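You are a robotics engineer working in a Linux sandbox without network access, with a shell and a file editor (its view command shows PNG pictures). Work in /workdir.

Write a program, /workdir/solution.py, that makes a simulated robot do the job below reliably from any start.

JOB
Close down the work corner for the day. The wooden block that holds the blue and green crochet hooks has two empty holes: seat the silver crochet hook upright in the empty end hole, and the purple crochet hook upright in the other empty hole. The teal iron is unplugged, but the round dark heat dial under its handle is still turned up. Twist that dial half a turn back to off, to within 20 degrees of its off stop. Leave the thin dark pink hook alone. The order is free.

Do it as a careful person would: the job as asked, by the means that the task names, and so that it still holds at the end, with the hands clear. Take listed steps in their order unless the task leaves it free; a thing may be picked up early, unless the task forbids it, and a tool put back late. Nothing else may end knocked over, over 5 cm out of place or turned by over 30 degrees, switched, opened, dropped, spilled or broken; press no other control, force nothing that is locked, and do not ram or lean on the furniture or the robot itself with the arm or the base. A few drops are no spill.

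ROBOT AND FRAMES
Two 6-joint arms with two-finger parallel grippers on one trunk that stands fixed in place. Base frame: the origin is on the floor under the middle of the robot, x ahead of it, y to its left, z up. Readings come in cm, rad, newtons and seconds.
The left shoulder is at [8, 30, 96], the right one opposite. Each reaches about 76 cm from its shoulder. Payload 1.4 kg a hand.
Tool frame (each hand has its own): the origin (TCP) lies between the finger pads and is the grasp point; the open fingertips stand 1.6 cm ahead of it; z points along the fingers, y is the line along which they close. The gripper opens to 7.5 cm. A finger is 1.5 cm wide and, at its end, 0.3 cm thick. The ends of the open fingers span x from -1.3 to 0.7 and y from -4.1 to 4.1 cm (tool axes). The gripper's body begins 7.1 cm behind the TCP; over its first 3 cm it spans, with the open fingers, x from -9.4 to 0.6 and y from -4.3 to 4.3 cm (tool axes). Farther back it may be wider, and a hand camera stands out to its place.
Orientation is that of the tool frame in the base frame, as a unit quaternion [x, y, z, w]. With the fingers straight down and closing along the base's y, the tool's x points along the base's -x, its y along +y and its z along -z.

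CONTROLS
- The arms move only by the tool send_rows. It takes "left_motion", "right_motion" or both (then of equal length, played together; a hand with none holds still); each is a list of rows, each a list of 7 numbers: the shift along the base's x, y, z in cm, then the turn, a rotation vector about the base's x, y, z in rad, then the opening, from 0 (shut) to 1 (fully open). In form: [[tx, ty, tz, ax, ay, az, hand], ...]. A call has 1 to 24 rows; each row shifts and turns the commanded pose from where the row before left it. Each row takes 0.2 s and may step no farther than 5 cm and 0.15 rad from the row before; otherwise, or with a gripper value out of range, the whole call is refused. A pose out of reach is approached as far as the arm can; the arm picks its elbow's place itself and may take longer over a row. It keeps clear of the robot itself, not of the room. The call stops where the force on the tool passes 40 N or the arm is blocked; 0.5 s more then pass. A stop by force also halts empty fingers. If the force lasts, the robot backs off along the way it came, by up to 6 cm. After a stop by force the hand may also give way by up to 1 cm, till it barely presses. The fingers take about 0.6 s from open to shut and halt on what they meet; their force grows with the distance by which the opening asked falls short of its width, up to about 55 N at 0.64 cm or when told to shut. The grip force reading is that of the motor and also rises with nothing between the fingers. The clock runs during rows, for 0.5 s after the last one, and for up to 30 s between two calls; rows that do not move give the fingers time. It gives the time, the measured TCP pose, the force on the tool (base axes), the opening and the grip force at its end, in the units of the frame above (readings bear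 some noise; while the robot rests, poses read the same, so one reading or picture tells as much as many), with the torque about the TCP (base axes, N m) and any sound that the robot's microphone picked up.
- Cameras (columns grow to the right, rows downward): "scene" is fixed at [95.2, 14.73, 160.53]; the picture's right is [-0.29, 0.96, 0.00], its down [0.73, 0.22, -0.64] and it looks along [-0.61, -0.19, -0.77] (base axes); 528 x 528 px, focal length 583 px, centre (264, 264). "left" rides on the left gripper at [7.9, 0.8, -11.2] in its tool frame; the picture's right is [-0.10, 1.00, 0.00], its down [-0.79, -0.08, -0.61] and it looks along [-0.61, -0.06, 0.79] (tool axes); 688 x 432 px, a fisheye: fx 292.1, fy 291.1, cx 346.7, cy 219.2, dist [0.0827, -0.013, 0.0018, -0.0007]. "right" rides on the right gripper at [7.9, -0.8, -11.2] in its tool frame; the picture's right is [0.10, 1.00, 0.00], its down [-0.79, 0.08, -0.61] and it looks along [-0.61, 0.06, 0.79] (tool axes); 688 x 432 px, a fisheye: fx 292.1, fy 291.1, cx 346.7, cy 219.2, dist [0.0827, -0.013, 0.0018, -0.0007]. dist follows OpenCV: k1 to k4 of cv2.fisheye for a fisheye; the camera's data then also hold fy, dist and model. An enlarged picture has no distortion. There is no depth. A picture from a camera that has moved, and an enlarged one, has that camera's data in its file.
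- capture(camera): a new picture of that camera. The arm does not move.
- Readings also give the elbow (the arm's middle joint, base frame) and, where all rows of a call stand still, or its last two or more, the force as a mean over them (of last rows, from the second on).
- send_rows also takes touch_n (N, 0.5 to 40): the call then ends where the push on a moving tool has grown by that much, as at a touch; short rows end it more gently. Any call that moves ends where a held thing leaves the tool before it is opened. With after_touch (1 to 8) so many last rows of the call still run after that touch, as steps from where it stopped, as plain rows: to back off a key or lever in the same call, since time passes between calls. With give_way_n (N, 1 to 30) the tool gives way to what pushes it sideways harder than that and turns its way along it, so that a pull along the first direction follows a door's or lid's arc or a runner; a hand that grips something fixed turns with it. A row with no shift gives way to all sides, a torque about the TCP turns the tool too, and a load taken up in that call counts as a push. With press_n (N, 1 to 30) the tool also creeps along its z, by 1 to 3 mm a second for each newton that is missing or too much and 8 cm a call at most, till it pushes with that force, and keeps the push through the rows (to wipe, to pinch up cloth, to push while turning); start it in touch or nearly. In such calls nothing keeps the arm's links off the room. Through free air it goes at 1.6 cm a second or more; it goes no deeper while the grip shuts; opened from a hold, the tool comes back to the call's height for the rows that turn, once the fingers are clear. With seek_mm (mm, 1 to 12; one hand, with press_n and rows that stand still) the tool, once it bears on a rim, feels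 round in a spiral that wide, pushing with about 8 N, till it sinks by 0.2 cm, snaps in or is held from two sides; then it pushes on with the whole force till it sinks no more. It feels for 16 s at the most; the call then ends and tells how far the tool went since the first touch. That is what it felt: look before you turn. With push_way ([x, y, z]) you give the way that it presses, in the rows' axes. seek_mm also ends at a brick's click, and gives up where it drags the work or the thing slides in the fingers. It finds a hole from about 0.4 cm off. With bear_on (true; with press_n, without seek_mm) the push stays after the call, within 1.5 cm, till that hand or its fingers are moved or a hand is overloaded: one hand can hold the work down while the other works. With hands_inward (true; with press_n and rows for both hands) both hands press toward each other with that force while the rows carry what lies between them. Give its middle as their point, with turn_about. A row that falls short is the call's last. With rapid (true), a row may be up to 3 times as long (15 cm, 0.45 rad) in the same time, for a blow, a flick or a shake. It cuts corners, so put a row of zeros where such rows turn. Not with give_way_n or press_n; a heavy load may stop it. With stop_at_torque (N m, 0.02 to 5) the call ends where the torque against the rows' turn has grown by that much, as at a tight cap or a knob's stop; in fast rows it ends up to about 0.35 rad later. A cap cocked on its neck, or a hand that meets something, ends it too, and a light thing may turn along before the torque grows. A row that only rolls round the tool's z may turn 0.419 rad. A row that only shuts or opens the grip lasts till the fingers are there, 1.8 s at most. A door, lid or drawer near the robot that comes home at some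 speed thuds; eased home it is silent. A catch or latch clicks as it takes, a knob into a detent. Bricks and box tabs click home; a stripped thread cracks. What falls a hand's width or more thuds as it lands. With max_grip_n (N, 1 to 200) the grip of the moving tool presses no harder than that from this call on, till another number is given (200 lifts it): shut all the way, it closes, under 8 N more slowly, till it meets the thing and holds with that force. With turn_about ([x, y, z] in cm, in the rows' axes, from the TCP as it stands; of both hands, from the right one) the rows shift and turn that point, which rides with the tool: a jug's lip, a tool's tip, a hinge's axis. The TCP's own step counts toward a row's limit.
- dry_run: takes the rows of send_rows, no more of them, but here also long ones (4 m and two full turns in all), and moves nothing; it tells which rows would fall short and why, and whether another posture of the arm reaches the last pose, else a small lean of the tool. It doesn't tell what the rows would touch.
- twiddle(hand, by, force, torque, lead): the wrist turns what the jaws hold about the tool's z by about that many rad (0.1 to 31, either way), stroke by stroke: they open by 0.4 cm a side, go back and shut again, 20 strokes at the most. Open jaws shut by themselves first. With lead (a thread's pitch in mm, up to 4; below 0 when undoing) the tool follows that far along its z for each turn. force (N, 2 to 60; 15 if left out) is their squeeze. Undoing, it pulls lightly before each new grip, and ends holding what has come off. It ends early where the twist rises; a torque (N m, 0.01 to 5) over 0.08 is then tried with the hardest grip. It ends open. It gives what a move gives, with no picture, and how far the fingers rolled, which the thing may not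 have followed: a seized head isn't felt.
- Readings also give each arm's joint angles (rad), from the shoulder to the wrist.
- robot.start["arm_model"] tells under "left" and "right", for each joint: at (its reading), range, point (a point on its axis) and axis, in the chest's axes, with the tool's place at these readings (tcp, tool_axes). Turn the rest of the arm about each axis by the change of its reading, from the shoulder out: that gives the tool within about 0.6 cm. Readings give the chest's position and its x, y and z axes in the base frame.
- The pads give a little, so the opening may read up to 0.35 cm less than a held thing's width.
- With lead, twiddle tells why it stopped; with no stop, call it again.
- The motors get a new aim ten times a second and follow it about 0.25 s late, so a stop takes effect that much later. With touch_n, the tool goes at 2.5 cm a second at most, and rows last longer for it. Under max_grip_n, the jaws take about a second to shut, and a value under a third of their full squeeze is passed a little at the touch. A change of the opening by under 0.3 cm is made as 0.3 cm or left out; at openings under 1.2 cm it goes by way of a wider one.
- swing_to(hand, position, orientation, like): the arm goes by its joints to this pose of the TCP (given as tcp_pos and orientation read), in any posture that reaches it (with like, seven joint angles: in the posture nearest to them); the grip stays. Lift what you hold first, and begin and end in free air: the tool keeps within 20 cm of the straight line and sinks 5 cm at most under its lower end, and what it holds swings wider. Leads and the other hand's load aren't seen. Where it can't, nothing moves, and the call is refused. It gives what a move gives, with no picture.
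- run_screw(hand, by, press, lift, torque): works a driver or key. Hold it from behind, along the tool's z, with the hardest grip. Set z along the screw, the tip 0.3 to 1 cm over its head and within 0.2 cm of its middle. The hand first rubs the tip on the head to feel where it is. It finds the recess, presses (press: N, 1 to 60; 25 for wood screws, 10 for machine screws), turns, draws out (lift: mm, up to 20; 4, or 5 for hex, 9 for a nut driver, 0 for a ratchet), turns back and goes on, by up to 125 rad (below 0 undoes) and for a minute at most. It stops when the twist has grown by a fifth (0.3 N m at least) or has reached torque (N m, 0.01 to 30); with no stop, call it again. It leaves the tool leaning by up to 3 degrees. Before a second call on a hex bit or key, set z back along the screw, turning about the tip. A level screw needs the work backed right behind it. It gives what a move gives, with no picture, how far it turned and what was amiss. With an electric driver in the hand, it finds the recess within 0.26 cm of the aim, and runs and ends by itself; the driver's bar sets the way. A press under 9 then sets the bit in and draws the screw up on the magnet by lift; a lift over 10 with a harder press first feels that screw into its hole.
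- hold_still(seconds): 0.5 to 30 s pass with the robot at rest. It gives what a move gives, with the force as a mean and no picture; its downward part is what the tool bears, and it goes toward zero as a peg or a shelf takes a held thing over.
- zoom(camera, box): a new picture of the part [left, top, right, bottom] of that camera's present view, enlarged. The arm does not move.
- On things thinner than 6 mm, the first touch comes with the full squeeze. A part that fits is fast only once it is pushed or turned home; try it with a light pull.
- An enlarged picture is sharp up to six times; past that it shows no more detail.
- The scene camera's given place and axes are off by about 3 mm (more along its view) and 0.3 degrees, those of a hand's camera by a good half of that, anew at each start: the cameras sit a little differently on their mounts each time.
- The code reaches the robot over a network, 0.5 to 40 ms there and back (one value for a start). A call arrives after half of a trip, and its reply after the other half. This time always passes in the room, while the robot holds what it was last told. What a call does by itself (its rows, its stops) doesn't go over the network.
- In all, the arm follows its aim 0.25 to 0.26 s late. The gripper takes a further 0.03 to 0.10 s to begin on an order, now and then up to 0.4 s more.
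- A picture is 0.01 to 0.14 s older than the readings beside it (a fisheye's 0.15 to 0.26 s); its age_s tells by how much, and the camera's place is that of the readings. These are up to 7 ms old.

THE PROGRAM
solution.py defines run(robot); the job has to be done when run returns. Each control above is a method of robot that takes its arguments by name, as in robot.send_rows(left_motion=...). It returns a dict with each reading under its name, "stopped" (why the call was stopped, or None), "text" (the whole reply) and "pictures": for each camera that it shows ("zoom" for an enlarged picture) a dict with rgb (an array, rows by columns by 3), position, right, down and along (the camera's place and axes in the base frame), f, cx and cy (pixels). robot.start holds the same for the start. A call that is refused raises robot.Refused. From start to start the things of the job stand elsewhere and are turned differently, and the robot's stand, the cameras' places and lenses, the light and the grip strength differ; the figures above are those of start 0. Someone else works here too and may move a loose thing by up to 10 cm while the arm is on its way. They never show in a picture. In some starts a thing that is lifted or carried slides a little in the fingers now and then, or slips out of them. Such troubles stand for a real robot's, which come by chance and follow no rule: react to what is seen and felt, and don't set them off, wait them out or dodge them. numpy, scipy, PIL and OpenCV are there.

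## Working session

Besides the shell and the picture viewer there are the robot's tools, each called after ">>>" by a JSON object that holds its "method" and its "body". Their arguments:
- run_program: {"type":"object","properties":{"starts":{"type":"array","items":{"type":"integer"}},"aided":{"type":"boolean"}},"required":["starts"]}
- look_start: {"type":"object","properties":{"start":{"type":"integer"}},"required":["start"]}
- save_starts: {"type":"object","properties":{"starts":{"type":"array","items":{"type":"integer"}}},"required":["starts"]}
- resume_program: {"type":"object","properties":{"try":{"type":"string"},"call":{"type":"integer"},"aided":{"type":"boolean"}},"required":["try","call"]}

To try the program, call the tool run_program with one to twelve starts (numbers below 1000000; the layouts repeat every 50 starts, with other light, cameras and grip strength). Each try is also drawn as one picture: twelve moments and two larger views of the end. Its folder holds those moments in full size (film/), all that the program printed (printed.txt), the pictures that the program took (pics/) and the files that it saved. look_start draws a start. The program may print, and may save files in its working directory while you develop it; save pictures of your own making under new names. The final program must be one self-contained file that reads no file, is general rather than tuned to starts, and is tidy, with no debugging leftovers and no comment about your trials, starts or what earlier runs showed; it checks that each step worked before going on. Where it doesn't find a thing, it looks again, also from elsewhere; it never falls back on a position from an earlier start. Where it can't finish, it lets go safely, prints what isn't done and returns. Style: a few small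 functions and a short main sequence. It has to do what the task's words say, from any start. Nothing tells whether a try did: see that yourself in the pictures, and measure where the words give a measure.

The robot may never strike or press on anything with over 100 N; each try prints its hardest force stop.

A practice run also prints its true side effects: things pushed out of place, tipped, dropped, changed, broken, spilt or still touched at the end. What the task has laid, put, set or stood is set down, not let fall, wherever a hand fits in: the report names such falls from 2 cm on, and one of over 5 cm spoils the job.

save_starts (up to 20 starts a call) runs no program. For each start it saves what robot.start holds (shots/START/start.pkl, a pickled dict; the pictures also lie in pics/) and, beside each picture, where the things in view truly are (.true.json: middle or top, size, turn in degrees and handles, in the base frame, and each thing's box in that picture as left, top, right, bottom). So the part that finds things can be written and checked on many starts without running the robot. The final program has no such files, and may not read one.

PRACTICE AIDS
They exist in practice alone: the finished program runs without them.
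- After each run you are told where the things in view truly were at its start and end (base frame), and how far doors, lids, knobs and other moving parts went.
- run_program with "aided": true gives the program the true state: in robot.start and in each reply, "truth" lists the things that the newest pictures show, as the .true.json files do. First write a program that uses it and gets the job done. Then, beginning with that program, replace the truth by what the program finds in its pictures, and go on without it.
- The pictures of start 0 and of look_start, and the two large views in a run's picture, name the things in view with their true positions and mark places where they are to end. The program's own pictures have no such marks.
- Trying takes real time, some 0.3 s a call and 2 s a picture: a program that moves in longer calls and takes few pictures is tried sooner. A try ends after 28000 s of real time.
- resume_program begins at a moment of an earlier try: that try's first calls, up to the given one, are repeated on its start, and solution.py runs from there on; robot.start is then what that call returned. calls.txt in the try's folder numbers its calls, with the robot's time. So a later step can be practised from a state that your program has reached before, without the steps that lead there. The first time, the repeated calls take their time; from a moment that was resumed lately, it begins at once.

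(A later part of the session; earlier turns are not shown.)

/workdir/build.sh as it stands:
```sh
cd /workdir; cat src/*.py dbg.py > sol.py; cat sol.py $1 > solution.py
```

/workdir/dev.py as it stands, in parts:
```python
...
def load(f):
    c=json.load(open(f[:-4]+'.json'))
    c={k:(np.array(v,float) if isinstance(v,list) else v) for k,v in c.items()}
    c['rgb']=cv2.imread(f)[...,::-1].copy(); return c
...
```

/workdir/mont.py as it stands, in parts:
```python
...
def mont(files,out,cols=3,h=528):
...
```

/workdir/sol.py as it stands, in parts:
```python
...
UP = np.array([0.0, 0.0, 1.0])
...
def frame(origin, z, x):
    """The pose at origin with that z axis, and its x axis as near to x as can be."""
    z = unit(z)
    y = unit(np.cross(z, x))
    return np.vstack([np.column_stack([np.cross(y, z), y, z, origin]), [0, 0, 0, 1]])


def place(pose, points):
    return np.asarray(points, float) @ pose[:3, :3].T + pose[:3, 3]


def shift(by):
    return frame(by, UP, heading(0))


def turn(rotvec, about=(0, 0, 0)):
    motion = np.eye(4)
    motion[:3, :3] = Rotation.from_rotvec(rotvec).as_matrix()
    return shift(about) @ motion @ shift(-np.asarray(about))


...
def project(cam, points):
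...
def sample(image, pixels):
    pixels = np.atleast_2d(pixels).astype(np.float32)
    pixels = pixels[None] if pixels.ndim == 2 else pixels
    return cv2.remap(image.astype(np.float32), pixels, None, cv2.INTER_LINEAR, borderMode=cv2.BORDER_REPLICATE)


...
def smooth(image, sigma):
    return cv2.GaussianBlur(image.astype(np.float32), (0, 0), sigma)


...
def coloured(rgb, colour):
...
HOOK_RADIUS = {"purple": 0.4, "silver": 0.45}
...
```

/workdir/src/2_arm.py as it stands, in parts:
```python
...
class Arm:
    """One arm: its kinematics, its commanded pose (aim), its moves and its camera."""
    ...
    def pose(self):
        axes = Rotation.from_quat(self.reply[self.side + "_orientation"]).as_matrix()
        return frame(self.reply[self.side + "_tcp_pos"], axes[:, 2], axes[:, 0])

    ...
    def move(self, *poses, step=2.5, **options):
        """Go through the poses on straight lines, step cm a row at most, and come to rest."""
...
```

```bash
cd /workdir && cat src/6_hooks.py src/7_room.py src/8_pick.py dbg.py e6.py
```

```text
# ---------------------------------------------------------------- finding a hook
# Its frame lies at its butt, with x toward its head.

HOOK_LENGTH = 14.9
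HOOK_MIDDLE = np.array([HOOK_LENGTH / 2, 0, 0])
HOOK_AXIS = np.outer(np.linspace(0, 2, 11), HOOK_MIDDLE)
HOOK_RADIUS = {"purple": 0.4, "silver": 0.45}


def lying(middle, toward_head):
    return frame(middle, UP, toward_head) @ shift(-HOOK_MIDDLE)


def hook_signs(plan, colour):
    """How much each cell of a plan view looks like a part of that hook: thin, and darker than the bright table."""
    shade = np.log(plan + 8)
    ground = morph(shade, cv2.MORPH_CLOSE, 1.8 / CELL)
    dip, bright = ground - shade, ground.min(-1)
    on_table = bright > np.percentile(bright, 95) - 0.5
    if colour == "purple":
        return np.clip(np.minimum(dip[..., 1] - dip[..., 0], dip[..., 0] - dip[..., 2]) / 0.08, 0, 1) * on_table
    return np.clip(dip.mean(-1) / 0.2, 0, 1) * (morph(np.ptp(dip, axis=-1), cv2.MORPH_DILATE, 1 / CELL) < 0.16) * on_table


def rod_places(signs):
    """For each cell, how well a free-lying rod of a hook's size with its middle there fits, and at which angle."""
    u, v = np.meshgrid(*[np.arange(-int(10 / CELL), int(10 / CELL) + 1) * CELL] * 2, indexing="ij")
    angles, scores = np.radians(np.arange(0, 180, 5)), []
    for angle in angles:
        along, across = np.abs(u * np.cos(angle) + v * np.sin(angle)), np.abs(v * np.cos(angle) - u * np.sin(angle))
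        rod = (along < HOOK_LENGTH / 2) & (across < 0.5)
        beside, beyond = (along < HOOK_LENGTH / 2) & (np.abs(across - 1.1) < 0.35), (np.abs(along - 8.7) < 1) & (across < 0.5)
        scores.append(cv2.filter2D(signs, -1, rod / rod.sum() - beside / beside.sum() - 0.5 * beyond / beyond.sum()))
    return smooth(np.max(scores, 0), 1), angles[np.argmax(scores, 0)]


def guess_hooks(cam, colour, block):
    """Rough poses of what may be that hook on the table, the likeliest first."""
    spots = GRID + HOOK_RADIUS[colour] * UP
    signs = hook_signs(seen_at(cam, spots), colour) * in_view(cam, project(cam, spots))
    scores, angles = rod_places(signs)
    peaks = np.argwhere((scores == ndimage.maximum_filter(scores, int(9 / CELL))) & (scores > 0.12))
    remote = np.linalg.norm(np.maximum(np.abs(GRID - block[:3, 3] - [-12, 4, 0]) - [13, 22, 9], 0), axis=-1)
    peaks = sorted(map(tuple, peaks), key=lambda p: min(remote[p] / 8, 0.5) - scores[p])
    print(colour, [round(float(scores[p]), 2) for p in peaks[:4]], end=' ') #DEBUG
    return [lying(spots[p], heading(angles[p])) for p in peaks[:4]]


def hook_patterns(along):
    """Places of the butt and head on a line; for each, where lengthwise streaks and crosswise marks belong."""
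    ends = np.array([[middle - half, middle + half] for middle in np.arange(-3.6, 3.7, 0.15)
                     for half in HOOK_LENGTH / 2 * np.outer([1, -1], np.arange(0.9, 1.15, 0.02)).ravel()])
    s = (along - ends[:, :1]) / (ends[:, 1:] - ends[:, :1]) * HOOK_LENGTH

    def part(*stretches):
        inside = sum(np.clip(np.minimum(s - a, b - s) / 0.2, 0, 1) for a, b in stretches)
        return inside / np.maximum(inside.sum(1, keepdims=True), 1)

    streaks = part((0, HOOK_LENGTH)) + part((0, 1.2), (13.7, HOOK_LENGTH)) - 2 * part((-1.5, 0), (HOOK_LENGTH, 16.4))
    marks = part((8.6, 10.6)) + part((13.5, 15)) + part((-0.2, 0.4)) / 2 - 2.5 * part((0.7, 7.6))
    return ends, np.hstack([streaks, marks]) / 4.5


def refit_hook(cam, hook, colour):
    """The pose of a lying hook in a close-up, from a rough one whose ends may be swapped."""
    along, across = np.arange(-12, 12, 0.05), np.arange(-4.5, 4.5, 0.05)
    strip = np.stack(np.meshgrid(along, across, [0]), -1)[:, :, 0]
    (ends, patterns), found = hook_patterns(along[::2]), []
    for angle in np.radians(np.arange(-16, 17, 2)):
        line = hook @ shift(HOOK_MIDDLE) @ turn(angle * UP)
        pixels = project(cam, place(line, strip))
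        rgb = sample(cam["rgb"], pixels)
        own = coloured(smooth(rgb, 2), "grey" if colour == "silver" else colour) & in_view(cam, pixels)
        shade = np.log(rgb.mean(-1) + 20)
        streaks = np.abs(ndimage.gaussian_filter(shade, (1.2, 3), order=(2, 0))) / 0.012
        marks = np.abs(ndimage.gaussian_filter(shade, (1.2, 1.5), order=(0, 1))) / 0.03
        signs = [ndimage.uniform_filter1d(np.minimum(sign, 1) * own, 17, axis=0)[::2, ::2] for sign in (streaks, marks)]
        scores = np.hstack(signs) @ patterns.T
        row, column = np.unravel_index(scores.argmax(), scores.shape)
        found.append((scores.max(), place(line, [[end, across[2 * row], 0] for end in ends[column]])))
    score, (butt, head) = max(found, key=lambda entry: entry[0])
    print(f'fit {score:.2f}', end=' ') #DEBUG
    if score < 0.2:
        raise Setback(f"the {colour} hook is not where it was expected")
    return lying((butt + head) / 2, head - butt)


# ---------------------------------------------------------------- the room

LOOKOUTS = {"left": [([28, 16, 108], 0.28, 0), ([30, 30, 106], 0.4, -0.2), ([26, 8, 104], 0.15, 0), ([36, 14, 108], 0.5, 0)],
            "right": [([29, -26, 106], 0.42, 0), ([27, -20, 108], 0.3, 0), ([32, -34, 104], 0.55, 0.2)]}


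class Room:
    """What has been seen so far: the block, the iron, and a height map of the other things on the table."""

    def __init__(self):
        self.block = self.dial = self.first_pointer = None
        self.heights = np.zeros(GRID.shape[:2])
        self.elbow_room = np.zeros(GRID.shape[:2])

    def chart(self, cam, hook):
        """Map the table from a picture, but for this hook. Thin things count as low, the rest as tall as the block."""
        pixels = project(cam, GRID)
        shade = np.log(seen_at(cam, GRID) + 8)
        shade -= np.median(shade[shade.min(-1) >= np.percentile(shade.min(-1), 90)], axis=0)
        ground = morph(shade, cv2.MORPH_CLOSE, 1.8 / CELL)
        bare = (ground.mean(-1) > -0.5) & (np.ptp(ground, axis=-1) < 0.13) & in_view(cam, pixels)
        outline = cv2.convexHull(cv2.findNonZero(blobs(morph(bare, cv2.MORPH_OPEN, 7 / CELL))[0].astype(np.uint8)))
        table = cv2.fillConvexPoly(np.zeros(bare.shape, np.uint8), outline, 1) > 0
        own = np.linalg.norm(GRID[:, :, None] - place(hook, HOOK_AXIS), axis=-1).min(-1) < 2
        thin = ((ground - shade).mean(-1) > 0.15) & ~own
        self.heights = np.where(bare, 1.2 * thin, BLOCK[2]) * morph(table, cv2.MORPH_ERODE, 3 / CELL)
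        self.elbow_room = ndimage.distance_transform_edt(np.pad(table & bare & ~thin, 1))[1:-1, 1:-1] * CELL

    def under(self, chart, points):
        return sample(chart, ((points - GRID[0, 0]) / CELL)[:, 1::-1])[0]

    def overlap(self, points):
        """How deep the points dip into the things on the table."""
        heights = self.under(self.heights, points)
        return np.max((TABLE + heights + 0.5 - points[:, 2]) * (heights > 0.5), initial=0)

    def clearance(self, points):
        """How far the points stay from the block, the hooks that stand in it, and the iron."""
        boxes = [(self.block, [0, 0, -3], [8, 3, 3]), (self.block, [-2, 0, 5], [5.5, 1.8, 5.6]),
                 (self.dial, [0, 1, -1], [6, 15, 7.5])]
        return min([np.linalg.norm(np.maximum(np.abs(place(np.linalg.inv(pose), points) - middle) - half, 0), axis=1).min()
                    for pose, middle, half in boxes if pose is not None], default=99)


def bulk(pose, opening, held=None):
    """Points all over a hand at that pose, and along the hook that it holds."""
    fingers = [[0.7 - (1.4 + 8.7 * back) * across, side * (opening / 2 + 0.3 + 1.9 * back), 1.6 - 7.3 * back]
               for back in np.linspace(0, 1, 6) for across in (0, 0.5, 1) for side in (-1, 1)]
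    body = [[x, y, z] for xs, ys, zs in (((-9.4, -4.4, 0.6), (-4.3, 0, 4.3), (-7, -10)), ((-6, -3), (-6, 6), (-7.5,)),
                                         ((4, 7, 10), (-3, 0, 3), (-9, -14)), ((-8, -1), (-3.5, 3.5), (-14, -20)))
            for x in xs for y in ys for z in zs]
    return place(pose, fingers + body + ([] if held is None else list(place(held, HOOK_AXIS))))


def travel(arm, room, goal):
    """Go to a pose by the lowest way that is as clear as its ends allow."""
    def margins(pose):
        points = bulk(pose, arm.opening, arm.held)
        return np.minimum([room.clearance(points), points[:, 2].min() - TABLE, -room.overlap(points)], [4, 3, 0])

    needed, ways = np.minimum(margins(arm.aim), margins(goal)) - 0.3, []
    for height in TABLE + np.array([0, 9, 13, 17, 22, 28]):
        way = arm.route(goal, height)
        ways.append((max([np.max(needed - margins(pose)) for pose in way], default=0), way))
        if ways[-1][0] <= 0:
            break
    if ways[-1][0] > 0: print('TIGHT WAY', [round(w[0], 1) for w in ways]) #DEBUG
    arm.move(*min(ways, key=lambda entry: entry[0])[1], step=5)


def search(arm, room, finder):
    """What finder makes of a picture, from the first lookout where it finds anything."""
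    arm.opening = arm.WIDEST
    for lookout in LOOKOUTS[arm.side]:
        travel(arm, room, leaning(*lookout))
        try:
            return finder(arm.picture())
        except Setback as setback:
            print('LOOKOUT', setback) #DEBUG
            reason = setback
    raise reason


def locate_block(arm, room, cam):
    """Note the block's pose; gives the motion that corrects the pictures from here by it."""
    seen = find_block(arm.close_up(around(guess_block(cam)[:3, 3], 13)))
    correction = levelling(seen, arm.pose)
    room.block = correction @ seen
    return correction


def locate_hook(arm, room, colour):
    """Look over the table for that hook, and chart what lies round it."""
    def finder(cam):
        correction = locate_block(arm, room, cam)
        cam = moved_camera(cam, correction)
        for guess in guess_hooks(cam, colour, room.block):
            near = arm.close_up(around(place(np.linalg.inv(correction) @ guess, HOOK_MIDDLE), 12))
            with suppress(Setback):
                hook = refit_hook(moved_camera(near, correction), guess, colour)
                room.chart(cam, hook)
                return hook
        raise Setback(f"the {colour} hook is not in view")

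    return search(arm, room, finder)


# ---------------------------------------------------------------- picking a hook up and laying it down

PICK_OPENING = 3.0


def grasp(lean, roll=0.0, flipped=False, at=6.2):
    """The hand's pose in a lying hook's frame, its fingertips on the table; unless flipped, the camera is over the butt."""
    hand = turn([roll, 0, 0]) @ leaning([0, 0, 0], lean, np.pi * flipped)
    tips = place(hand, [[x, y, 1.6] for x in (-0.6, 0.6) for y in (-0.7, 0.7)])
    return shift([at - tips[:, 0].mean(), -tips[:, 1].mean(), -0.43 - tips[:, 2].min()]) @ hand


SEATING_GRASPS = [(grasp(lean, roll), 3 * (lean + 0.42) + 3 * abs(roll))
                  for lean in (-0.42, -0.35, -0.28) for roll in (0, -0.1, 0.1)]
MOVING_GRASPS = [(grasp(lean, roll, flipped, at), abs(lean) + 4 * abs(roll) + abs(at - 6.8) / 4)
                 for lean in (0, 0.2, 0.4, 0.6) for roll in (0, -0.12, 0.12, -0.26, 0.26)
                 for flipped in (False, True) for at in (6.8, 3.5, 12)]


def awkwardness(arm, room, hand):
    """Zero for a pose with joints and space to spare, and from 1 on for one to be avoided."""
    leeway = min(arm.leeway(hand), arm.leeway(shift(4 * UP) @ hand))
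    if leeway < 0.02:
        return np.inf
    points = bulk(hand, PICK_OPENING + 1)
    return 8 * max(0.22 - leeway, 0) + room.overlap(points) + max(3 - room.clearance(points), 0) ** 2


def best_grasp(arm, room, hook, grasps):
    """The handiest of these grasps on a lying hook, and its awkwardness."""
    rated = [(awkwardness(arm, room, hook @ hold), cost, hold) for hold, cost in grasps]
    awkward, _, hold = min(rated, key=lambda entry: entry[0] + entry[1] + (entry[0] > 1))
    return hold, awkward


def handy_place(arm, room, hook, hold):
    """A pose on the bare table where a hook, held so, can be laid and then taken for seating."""
    options = []
    for spot in GRID[::12, ::12][room.elbow_room[::12, ::12] > 3]:
        outward = np.arctan2(*(spot - arm.base)[1::-1])
        for angle in outward + np.radians([-95, -80, -60, -30, 0, 30, 60, 80, 95]):
            laid = lying(spot + 0.43 * UP, heading(angle))
            space = min(room.under(room.elbow_room, place(laid, HOOK_AXIS)).min(), 7)
            way, twist = between(hook, laid)
            options.append((np.linalg.norm(way) / 40 + np.linalg.norm(twist) / 4 - space / 2, laid))
    best, choice = np.inf, None
    for cost, laid in sorted(options, key=lambda entry: entry[0]):
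        cost += 2 * awkwardness(arm, room, laid @ hold) if cost < best else 0
        cost += 2 * awkwardness(arm, room, laid @ SEATING_GRASPS[0][0]) if cost < best else 0
        if cost < best:
            best, choice = cost, laid
    if choice is None:
        raise Setback("there is no free place to lay the hook")
    return choice


def touch_down(arm, hand):
    """Lower the hand to a pose, and on until the readings show that the table holds it up."""
    arm.move(shift(1.8 * UP) @ hand, step=1.2)
    arm.settle(shift(1.8 * UP) @ hand, 0.4)
    for drop in (2.2, 0.6, 0.6, 0.6, 0.6):
        before = arm.pose[2, 3]
        arm.move(shift(-drop * UP) @ arm.aim, step=0.5)
        if before - arm.pose[2, 3] < drop / 3 and arm.pose[2, 3] > arm.aim[2, 3] + 0.5:
            break
    print('down', between(hand, arm.pose)[0], between(hand, arm.aim)[0], arm.reply['left_wrist_force']) #DEBUG


def check_hold(arm):
    if not 0.3 < arm.width < 1.35:
        raise Setback("the hook is not between the fingers")


def pick_up(arm, room, hook, colour, hold):
    """Look at the hook again from just above it, then take it and lift it a little."""
    arm.opening = arm.WIDEST
    travel(arm, room, shift(6 * UP) @ hook @ hold)
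    dbg_hook('above', arm, colour, hook) #DEBUG
    seen = refit_hook(arm.close_up(around(place(hook, HOOK_MIDDLE), 10)), hook, colour)
    dbg_hook('seen', arm, colour, seen) #DEBUG
    way, twist = between(hook @ hold, seen @ hold)
    if np.linalg.norm(way) > 3.5 or np.linalg.norm(twist) > 0.26:
        raise Setback(f"the {colour} hook has moved")
    arm.opening = PICK_OPENING
    touch_down(arm, seen @ hold)
    arm.grip(0, max_grip_n=200)
    arm.held = np.linalg.inv(hold)
    arm.move(shift(4 * UP) @ seen @ hold, step=1)
    dbg_hook('lifted', arm, colour, arm.pose @ arm.held) #DEBUG
    check_hold(arm)


def lay_down(arm, room, laid):
    hand = laid @ np.linalg.inv(arm.held)
    travel(arm, room, shift(4 * UP) @ hand)
    check_hold(arm)
    touch_down(arm, hand)
    arm.move(shift(-0.3 * UP) @ arm.pose, step=0.5)
    arm.grip(PICK_OPENING)
    arm.held = None
    arm.move(shift(6 * UP) @ arm.aim, step=1.2)



np.set_printoptions(precision=2,suppress=True,linewidth=200)
def things(r,n): return [t for t in r.get('truth',[]) if t['name']==n]
def dbg_dial(n,arm,dial):
    print(n,'tip',place(np.linalg.inv(dial)@arm.pose,FINGER_CORNER),arm.reply['right_wrist_force'],[(t['now'],t['centre'][:2]) for t in things(arm.reply,'iron heat dial')])
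def true_hook(r,colour):
    for t in things(r,'crochet hook'):
        if abs(t['size'][1]-{'silver':1.2,'purple':1.1}[colour])<.01: return t
def dbg_hook(n,arm,colour,hook):
    t=true_hook(arm.reply,colour)
    print(n,place(hook,HOOK_MIDDLE),round(np.degrees(np.arctan2(hook[1,0],hook[0,0]))),'w',arm.reply['left_gripper_width'],t and (t['centre'],t['yaw'],t['tilt']))
import pickle
def watching(arm,room,hole):
    for az in np.radians([65,55,45]):
        eye=hole-31*heading(az)+18*UP
        P=leaning(eye,0.92,az)@shift([-7.9,0.8,11.2])
        print('watch',arm.joints(P),arm.leeway(P),room.clearance(bulk(P,7.5)))
        if arm.leeway(P)>0.1: return P
def run(robot):
    L,R=Arm(robot,'left'),Arm(robot,'right'); room=Room(); D=[]
    for a in (L,R): a.move(shift([-2,0,10])@a.aim)
    room.dial=search(R,room,guess_dial)
    for colour in ('purple','silver'):
      for attempt in range(4):
        try:
            hook=locate_hook(L,room,colour)
            hold,awk=best_grasp(L,room,hook,SEATING_GRASPS); print('awk',awk)
            if awk>1:
                hold,awk=best_grasp(L,room,hook,MOVING_GRASPS); laid=handy_place(L,room,hook,hold); print('move',awk,hold[:3,2]); dbg_hook('lay',L,colour,laid)
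                pick_up(L,room,hook,colour,hold); lay_down(L,room,laid); continue
            pick_up(L,room,hook,colour,hold)
            hole=place(room.block,[HOLES[colour],0,0])
            travel(R,room,watching(R,room,hole))
            up=lambda p: frame(p,-heading(-0.2),UP)@np.linalg.inv(L.held)
            travel(L,room,up(hole+[-8,1.6,2.5]))
            for off in ([-8,1.6,2.5],[0,0,3.5],[0,0,2]):
                L.move(up(hole+off),step=1.5);L.settle(up(hole+off)); dbg_hook('hover',L,colour,L.pose@L.held); check_hold(L)
                D.append(dict(colour=colour,block=room.block,pose=L.pose,rpose=R.pose,held=L.held,truth=L.reply['truth'],own=L.close_up(np.vstack([place(room.block,BLOCK_CORNERS[::2]*1.1),place(L.pose@L.held,[[0,0,0],[5,0,0]])])),
                    side=R.close_up(around(place(room.block,[1,0,3]),13))))
            L.move(up(hole+[-8,1.6,3.5]))
            lay_down(L,room,hook); travel(R,room,leaning(*LOOKOUTS['right'][0]))
            break
        except Setback as e: print('SETBACK',e); L.held=None
    pickle.dump(D,open('data.pkl','wb'))
    print(' '*3000)
```

View /workdir/my/a.png

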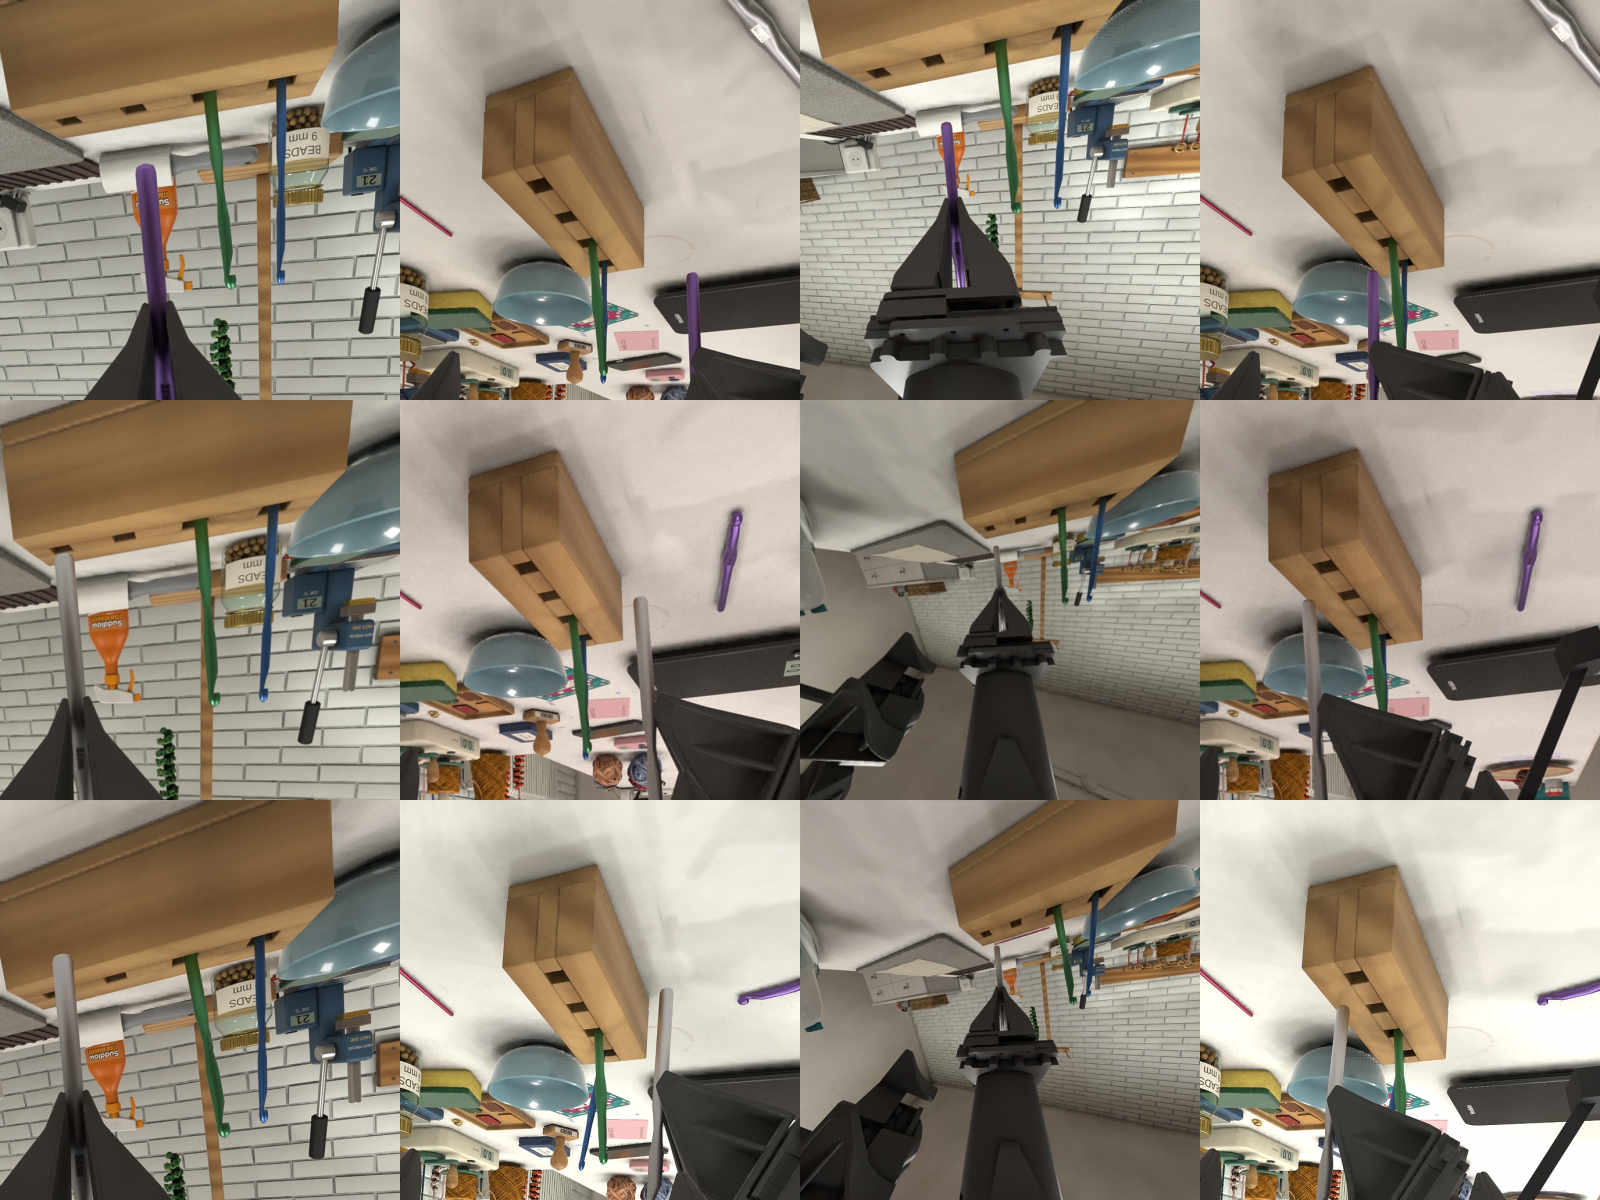

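```bash
cd /workdir && cat mont.py dev.py; python3 -c "
import pickle
D=pickle.load(open('runs/018_start27/data.pkl','rb'))
print(D[0]['truth'])
"; cat runs/018_start24/calls.txt | cut -c1-200 | tail -40
```

```text
import sys,cv2,numpy as np
def mont(files,out,cols=3,h=528):
    ims=[]
    for f in files:
        im=cv2.imread(f) if isinstance(f,str) else f
        im=cv2.resize(im,(int(im.shape[1]*h/im.shape[0]),h),interpolation=cv2.INTER_AREA if h<im.shape[0] else cv2.INTER_CUBIC)
        if isinstance(f,str): cv2.putText(im,'/'.join(f.split('/')[-3::2])[-32:],(3,12),0,0.4,(0,0,255),1)
        ims.append(im)
    w=max(i.shape[1] for i in ims)
    ims=[np.pad(i,((0,0),(0,w-i.shape[1]),(0,0))) for i in ims]
    while len(ims)%cols: ims.append(ims[0]*0)
    cv2.imwrite(out,np.vstack([np.hstack(ims[i:i+cols]) for i in range(0,len(ims),cols)]))
if __name__=='__main__':
    mont(sys.argv[4:],sys.argv[1],int(sys.argv[2]),int(sys.argv[3]))
import json,glob,numpy as np,cv2
def load(f):
    c=json.load(open(f[:-4]+'.json'))
    c={k:(np.array(v,float) if isinstance(v,list) else v) for k,v in c.items()}
    c['rgb']=cv2.imread(f)[...,::-1].copy(); return c
def save(f,rgb): cv2.imwrite(f,rgb[...,::-1] if rgb.ndim==3 else rgb)
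[{'name': 'iron heat dial', 'centre': [43.0, -27.5, 81.9], 'handles': [[43.0, -27.5, 82.0]], 'moves': 'turns', 'axis': [0.0, 0.0, -1.0], 'pivot': [43.0, -27.5, 81.4], 'now': 180.0, 'shut_open': [0.0, 270.0]}, {'name': 'crochet hook', 'centre': [39.1, -1.0, 74.4], 'size': [14.9, 1.2, 0.9], 'yaw': -29.0, 'tilt': 0, 'foot_top_z': [74.0, 74.9]}, {'name': 'fourth hook slot', 'top': [52.0, 4.0, 75.0], 'size': [1.3, 1.3], 'yaw': -90.0}, {'name': 'crochet hook', 'centre': [45.2, 10.0, 86.9], 'size': [14.9, 1.1, 0.8], 'yaw': -96.0, 'tilt': 90, 'foot_top_z': [79.4, 94.4]}, {'name': 'third hook slot', 'top': [52.0, 8.0, 75.0], 'size': [1.3, 1.3], 'yaw': -90.0}, {'name': 'crochet hook', 'centre': [51.5, 12.5, 82.4], 'size': [14.9, 0.9, 0.7], 'yaw': 136.0, 'tilt': 94, 'foot_top_z': [75.0, 89.9]}, {'name': 'crochet hook', 'centre': [52.8, 15.9, 82.4], 'size': [14.9, 0.7, 0.5], 'yaw': -6.0, 'tilt': 89, 'foot_top_z': [75.0, 89.9]}, {'name': 'hook stand', 'centre': [52.0, 10.0, 76.7], 'size': [16.0, 6.0, 5.5], 'yaw': -90.0, 'tilt': 0, 'foot_top_z': [74.0, 79.5]}, {'name': 'bead bowl', 'centre': [63.0, 26.0, 76.6], 'size': [11.6, 11.3, 5.1], 'yaw': -90.0, 'tilt': 0, 'foot_top_z': [74.0, 79.1]}, {'name': 'crochet hook', 'centre': [68.0, 8.0, 74.2], 'size': [14.9, 0.5, 0.4], 'yaw': -90.0, 'tilt': 0, 'foot_top_z': [74.0, 74.4]}, {'name': 'iron', 'centre': [43.0, -26.0, 81.6], 'size': [28.0, 11.5, 15.1], 'yaw': -90.0, 'tilt': 0, 'foot_top_z': [74.0, 89.1], 'handles': [[43.0, -27.0, 86.9]]}, {'name': 'yarn scale tare button', 'centre': [33.4, 38.5, 75.9], 'handles': [[33.4, 38.5, 76.1]], 'moves': 'slides', 'axis': [0.0, 0.0, -1.0], 'now': -0.0, 'shut_open': [0.0, 0.2]}, {'name': 'yarn scale', 'centre': [42.0, 44.0, 74.9], 'size': [17.0, 22.0, 1.8], 'yaw': -90.0, 'tilt': 0, 'foot_top_z': [74.0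, 75.8]}, {'name': 'felt pressing mat', 'centre': [69.0, -24.5, 74.6], 'size': [36.0, 26.0, 1.2], 'yaw': -90.0, 'tilt': 0, 'foot_top_z': [74.0, 75.2]}, {'name': 'lid', 'centre': [80.0, 21.0, 83.4], 'size': [5.8, 5.7, 1.5], 'yaw': -90.0, 'tilt': 0, 'foot_top_z': [82.6, 84.1]}, {'name': 'bead jar', 'centre': [80.0, 21.0, 78.9], 'size': [6.8, 6.8, 9.8], 'yaw': -90.0, 'tilt': 0, 'foot_top_z': [74.0, 83.8]}]
92 154.2 s zoom
93 156.1 s send_rows
94 157.0 s send_rows
95 158.8 s send_rows
96 159.9 s send_rows
97 161.0 s send_rows
98 162.9 s send_rows
99 168.2 s send_rows
100 168.2 s capture
101 168.5 s zoom
102 169.3 s zoom
103 175.2 s send_rows
104 176.2 s send_rows
105 176.2 s zoom
106 178.0 s send_rows
107 178.9 s send_rows
108 180.7 s send_rows
109 181.8 s send_rows
110 183.3 s send_rows
111 185.2 s send_rows
112 188.8 s send_rows
113 189.6 s send_rows
114 190.3 s send_rows
115 191.2 s send_rows
116 191.9 s send_rows
117 192.6 s send_rows
118 193.4 s send_rows
119 194.1 s send_rows
120 194.8 s send_rows
121 195.5 s send_rows
122 195.5 s zoom
123 195.6 s zoom
124 199.7 s send_rows
125 202.0 s send_rows
126 203.3 s send_rows
127 203.3 s capture
128 203.7 s zoom
129 204.5 s zoom
130 211.1 s send_rows
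131 213.3 s send_rows
```

```bash
cd /workdir && cat > src/9_seat.py <<'EOF'
# ---------------------------------------------------------------- seating a hook

def sight_shaft(cam, hook, colour):
    """Where a picture shows a hook's butt end, from a pose near it; the distance from the camera stays a guess."""
    along, across = np.arange(-5, 8, 0.05), np.arange(-3.5, 3.5, 0.025)
    strip, image, found = np.stack(np.meshgrid(along, across, [0]), -1)[:, :, 0], smooth(cam["rgb"], 0.8), []
    facing = frame(hook[:3, 3], np.cross(hook[:3, 0], np.cross(cam["position"] - hook[:3, 3], hook[:3, 0])), hook[:3, 0])
    for angle in np.radians(np.arange(-15, 16, 1.5)):
        line = facing @ turn(angle * UP, [3, 0, 0])
        rgb = sample(image, project(cam, place(line, strip)))
        own = ndimage.uniform_filter1d(1.0 * coloured(rgb, "grey" if colour == "silver" else colour), 21, axis=0)
        sides, ends = (np.linalg.norm(ndimage.gaussian_filter(np.log(rgb + 20), (1.6, 0.8, 0), order), axis=-1) / step
                       for order, step in (((1, 0, 0), 0.025), ((0, 1, 0), 0.05)))
        sides, ends = np.clip(sides - 2 * ends, 0, 0.6), ndimage.uniform_filter1d(np.minimum(ends, 1), 21, axis=0)
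        for half in np.round(HOOK_RADIUS[colour] / 0.025 * np.array([0.87, 1, 1.13])).astype(int):
            rod = (np.roll(sides, half, 0) + np.roll(sides, -half, 0)) * own - 0.5 * ends
            sums = np.cumsum(rod, 1)
            scores = (sums[:, 100:] - sums[:, 20:-80]) / 80 - (sums[:, 20:-80] - sums[:, :-100]) / 60 + ends[:, 20:-80] / 5
            row, column = np.unravel_index(scores.argmax(), scores.shape)
            found.append((scores.max(), line @ shift([along[column + 20], across[row], 0])))
    score, line = max(found, key=lambda entry: entry[0])
    print(f'sight {score:.2f}', end=' ') #DEBUG
    return line


EOF
sh build.sh; cat > t9.py <<'EOF'
from sol import *
import pickle,glob,time,sys
from mont import mont
ims=[]
for f in sorted(glob.glob('runs/018_*/data.pkl')):
    for d in pickle.load(open(f,'rb')):
        hook=d['pose']@d['held']; print(f[5:16],d['colour'],end=' ')
        for k in ('own','side'):
            cam=d[k]; t=time.time(); line=sight_shaft(cam,hook,d['colour']); print(round(time.time()-t,2),round(cam['f']),end=' | ')
            im=cam['rgb'][...,::-1].copy(); r=HOOK_RADIUS[d['colour']]
            p=project(cam,place(line,[[4,r,0],[0,r,0],[0,-r,0],[4,-r,0]])); cv2.polylines(im,[np.round(p*16).astype(np.int32)],False,(0,0,255),1,cv2.LINE_AA,4)
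            q=project(cam,place(hook,[[0,0,0],[4,0,0]])); cv2.polylines(im,[np.round(q).astype(np.int32)],False,(0,255,0),1)
            ims.append(cv2.getRectSubPix(im,(200,300),tuple(map(float,p.mean(0)))))
        print()
mont(ims,'my/a.png',8,300)
EOF
python3 t9.py
```

```text
018_start16 purple sight 1.43 0.47 627 | sight 1.29 0.47 793 | 
018_start16 purple sight 1.40 0.46 364 | sight 1.37 0.44 793 | 
018_start16 purple sight 1.33 0.38 345 | sight 1.26 0.38 793 | 
018_start16 silver sight 1.15 0.38 548 | sight 1.26 0.38 881 | 
018_start16 silver sight 1.11 0.35 160 | sight 1.45 0.36 881 | 
018_start16 silver sight 1.10 0.37 160 | sight 1.26 0.36 881 | 
018_start24 purple sight 1.43 0.35 624 | sight 0.66 0.37 806 | 
018_start24 purple sight 1.41 0.37 359 | sight 0.59 0.35 806 | 
018_start24 purple sight 1.45 0.33 340 | sight 0.68 0.34 806 | 
018_start24 silver sight 1.38 0.38 160 | sight 0.06 0.36 1107 | 
018_start27 purple sight 1.35 0.38 586 | sight 1.34 0.34 779 | 
018_start27 purple sight 1.25 0.37 293 | sight 1.00 0.4 779 | 
018_start27 purple sight 1.20 0.37 279 | sight 0.87 0.35 779 | 
018_start27 silver sight 1.17 0.38 543 | sight 1.34 0.37 855 | 
018_start27 silver sight 1.14 0.34 160 | sight 1.17 0.34 855 | 
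018_start27 silver sight 1.03 0.36 160 | sight 0.98 0.38 855 | 
```

View /workdir/my/a.png

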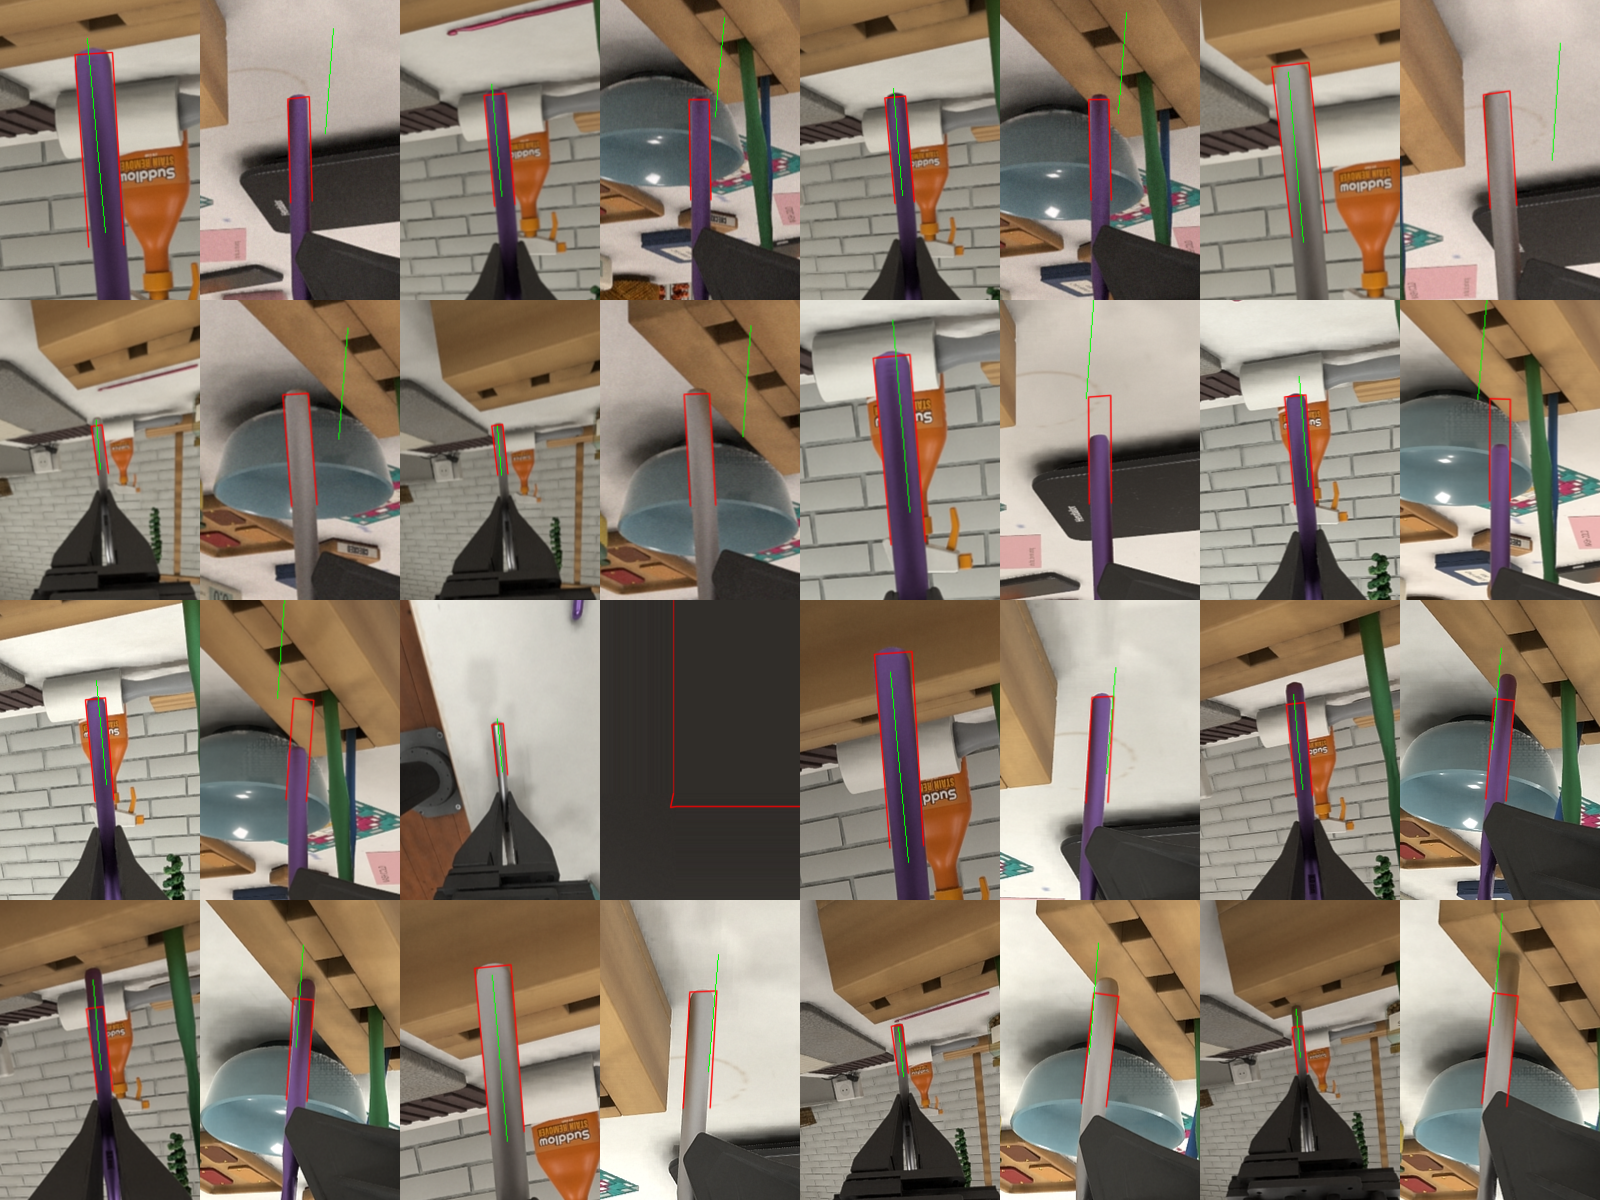

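```bash
cd /workdir && cat > e7.py <<'EOF'
def run(robot):
    L,R=Arm(robot,'left'),Arm(robot,'right')
    for a in (L,R): a.move(shift([-2,0,12])@a.aim)
    def show(a,n):
        t=[l for l in a.reply['text'].split('\n') if not l.startswith(('left_','right_','chest','t:'))]
        print(n,a.aim[:3,3],a.pose[:3,3],t,[k for k in a.reply if not k.startswith(('left','right','chest'))])
    def go(a,p,n):
        try: a.move(p)
        except Setback as e: print('SB',e)
        show(a,n)
    home=L.aim
    go(L,shift([22,0,0])@home,'far')
    go(L,home,'back')
    go(R,shift([0,25,0])@R.aim,'Rin')
    go(L,shift([0,-28,0])@L.aim,'Lin')
    go(L,shift([0,28,0])@L.aim,'Lout')
EOF
sh build.sh e7.py
```

```text
(no output)
```

>>> {"method": "run_program", "body": {"starts": [0], "aided": true}}

```text
start 0: the program ran to its end; ended at 15 s after 7 calls; force stops 0; side effects: none; picture: runs/019_start0/film.png
truly, at the start (base frame, cm): iron heat dial middle [53.0, -22.5, 81.9], turned to 180.0 degrees (shut 0.0, open 270.0); crochet hook middle [44.7, 8.7, 74.4], turned -13.0 degrees; fourth hook slot top [62.0, 9.0, 75.0], turned -90.0 degrees; crochet hook middle [49.5, 27.6, 74.4], turned 111.0 degrees; third hook slot top [62.0, 13.0, 75.0], turned -90.0 degrees; yarn scale tare button middle [43.4, 43.5, 75.9], slid to -0.0 (shut 0.0, open 0.2); iron middle [53.0, -21.0, 81.6], turned -90.0 degrees; crochet hook middle [62.0, 21.0, 82.5], turned 9.0 degrees; crochet hook middle [61.5, 17.5, 82.4], turned 136.0 degrees; yarn scale middle [52.0, 49.0, 74.9], turned -90.0 degrees; hook stand middle [62.0, 15.0, 76.7], turned -90.0 degrees; bead bowl middle [73.0, 31.0, 76.6], turned -90.0 degrees; granny square middle [75.0, 47.0, 74.3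], its own corners [[67.1, 50.0, 74.3], [72.0, 39.1, 74.3], [82.9, 44.0, 74.3], [78.0, 54.9, 74.3]], 100% lying open; cotton lining middle [79.5, -25.4, 75.3], its own corners [[69.6, -14.7, 75.3], [68.5, -34.1, 75.3], [88.1, -35.4, 75.7], [89.3, -16.0, 75.3]], 100% lying open; felt pressing mat middle [79.0, -19.5, 74.6], turned -90.0 degrees; crochet hook middle [78.0, 13.0, 74.2], turned -90.0 degrees
truly, at the end (base frame, cm): iron heat dial middle [53.0, -22.5, 81.9], turned to 180.0 degrees (shut 0.0, open 270.0); crochet hook middle [44.7, 8.7, 74.4], turned -13.0 degrees; fourth hook slot top [62.0, 9.0, 75.0], turned -90.0 degrees; crochet hook middle [49.5, 27.6, 74.4], turned 111.0 degrees; third hook slot top [62.0, 13.0, 75.0], turned -90.0 degrees; iron middle [53.0, -21.0, 81.6], turned -90.0 degrees; yarn scale tare button middle [43.4, 43.5, 75.9], slid to -0.0 (shut 0.0, open 0.2); crochet hook middle [61.5, 17.5, 82.4], turned 136.0 degrees
truly, parts that move: iron heat dial turns from 0 (shut) to 270 (open) degrees: 180 at the start, 180 to 180 on the way, 180 at the end; yarn scale tare button slides from 0 (shut) to 2 (open) mm: -0 at the start, -0 to -0 on the way, -0 at the end
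far [ 59.75  29.8  100.55] [ 41.26  29.8  100.41] ['left hand out of reach, approached as far as the arm can: row 2 (row 2: joint 4 at its end (1 is at the shoulder); short by 1.4 cm and 0.0 rad)', "left joints allow a turn about the tool's z of: [2.094, -2.094]"] ['stopped', 'text', 't', 'truth', 'pictures']
back [ 37.75  29.8  100.55] [ 19.58  29.72 100.39] ["left joints allow a turn about the tool's z of: [1.571, -1.571]"] ['stopped', 'text', 't', 'truth', 'pictures']
Rin [ 37.74  -5.01 100.42] [ 37.46 -14.25 100.49] ['right hand out of reach, approached as far as the arm can: row 8 (row 8: joint 4 at its end (1 is at the shoulder); short by 2.3 cm and 0.0 rad)', "right joints allow a turn about the tool's z of: [1.571, -2.618]"] ['stopped', 'text', 't', 'truth', 'pictures']
Lin [ 37.75   1.8  100.55] [ 19.37   1.91 100.34] ["left joints allow a turn about the tool's z of: [3.142, -1.047]"] ['stopped', 'text', 't', 'truth', 'pictures']
Lout [ 37.75  29.8  100.55] [ 19.59  29.92 100.45] ["left joints allow a turn about the tool's z of: [1.571, -1.571]"] ['stopped', 'text', 't', 'truth', 'pictures']
```

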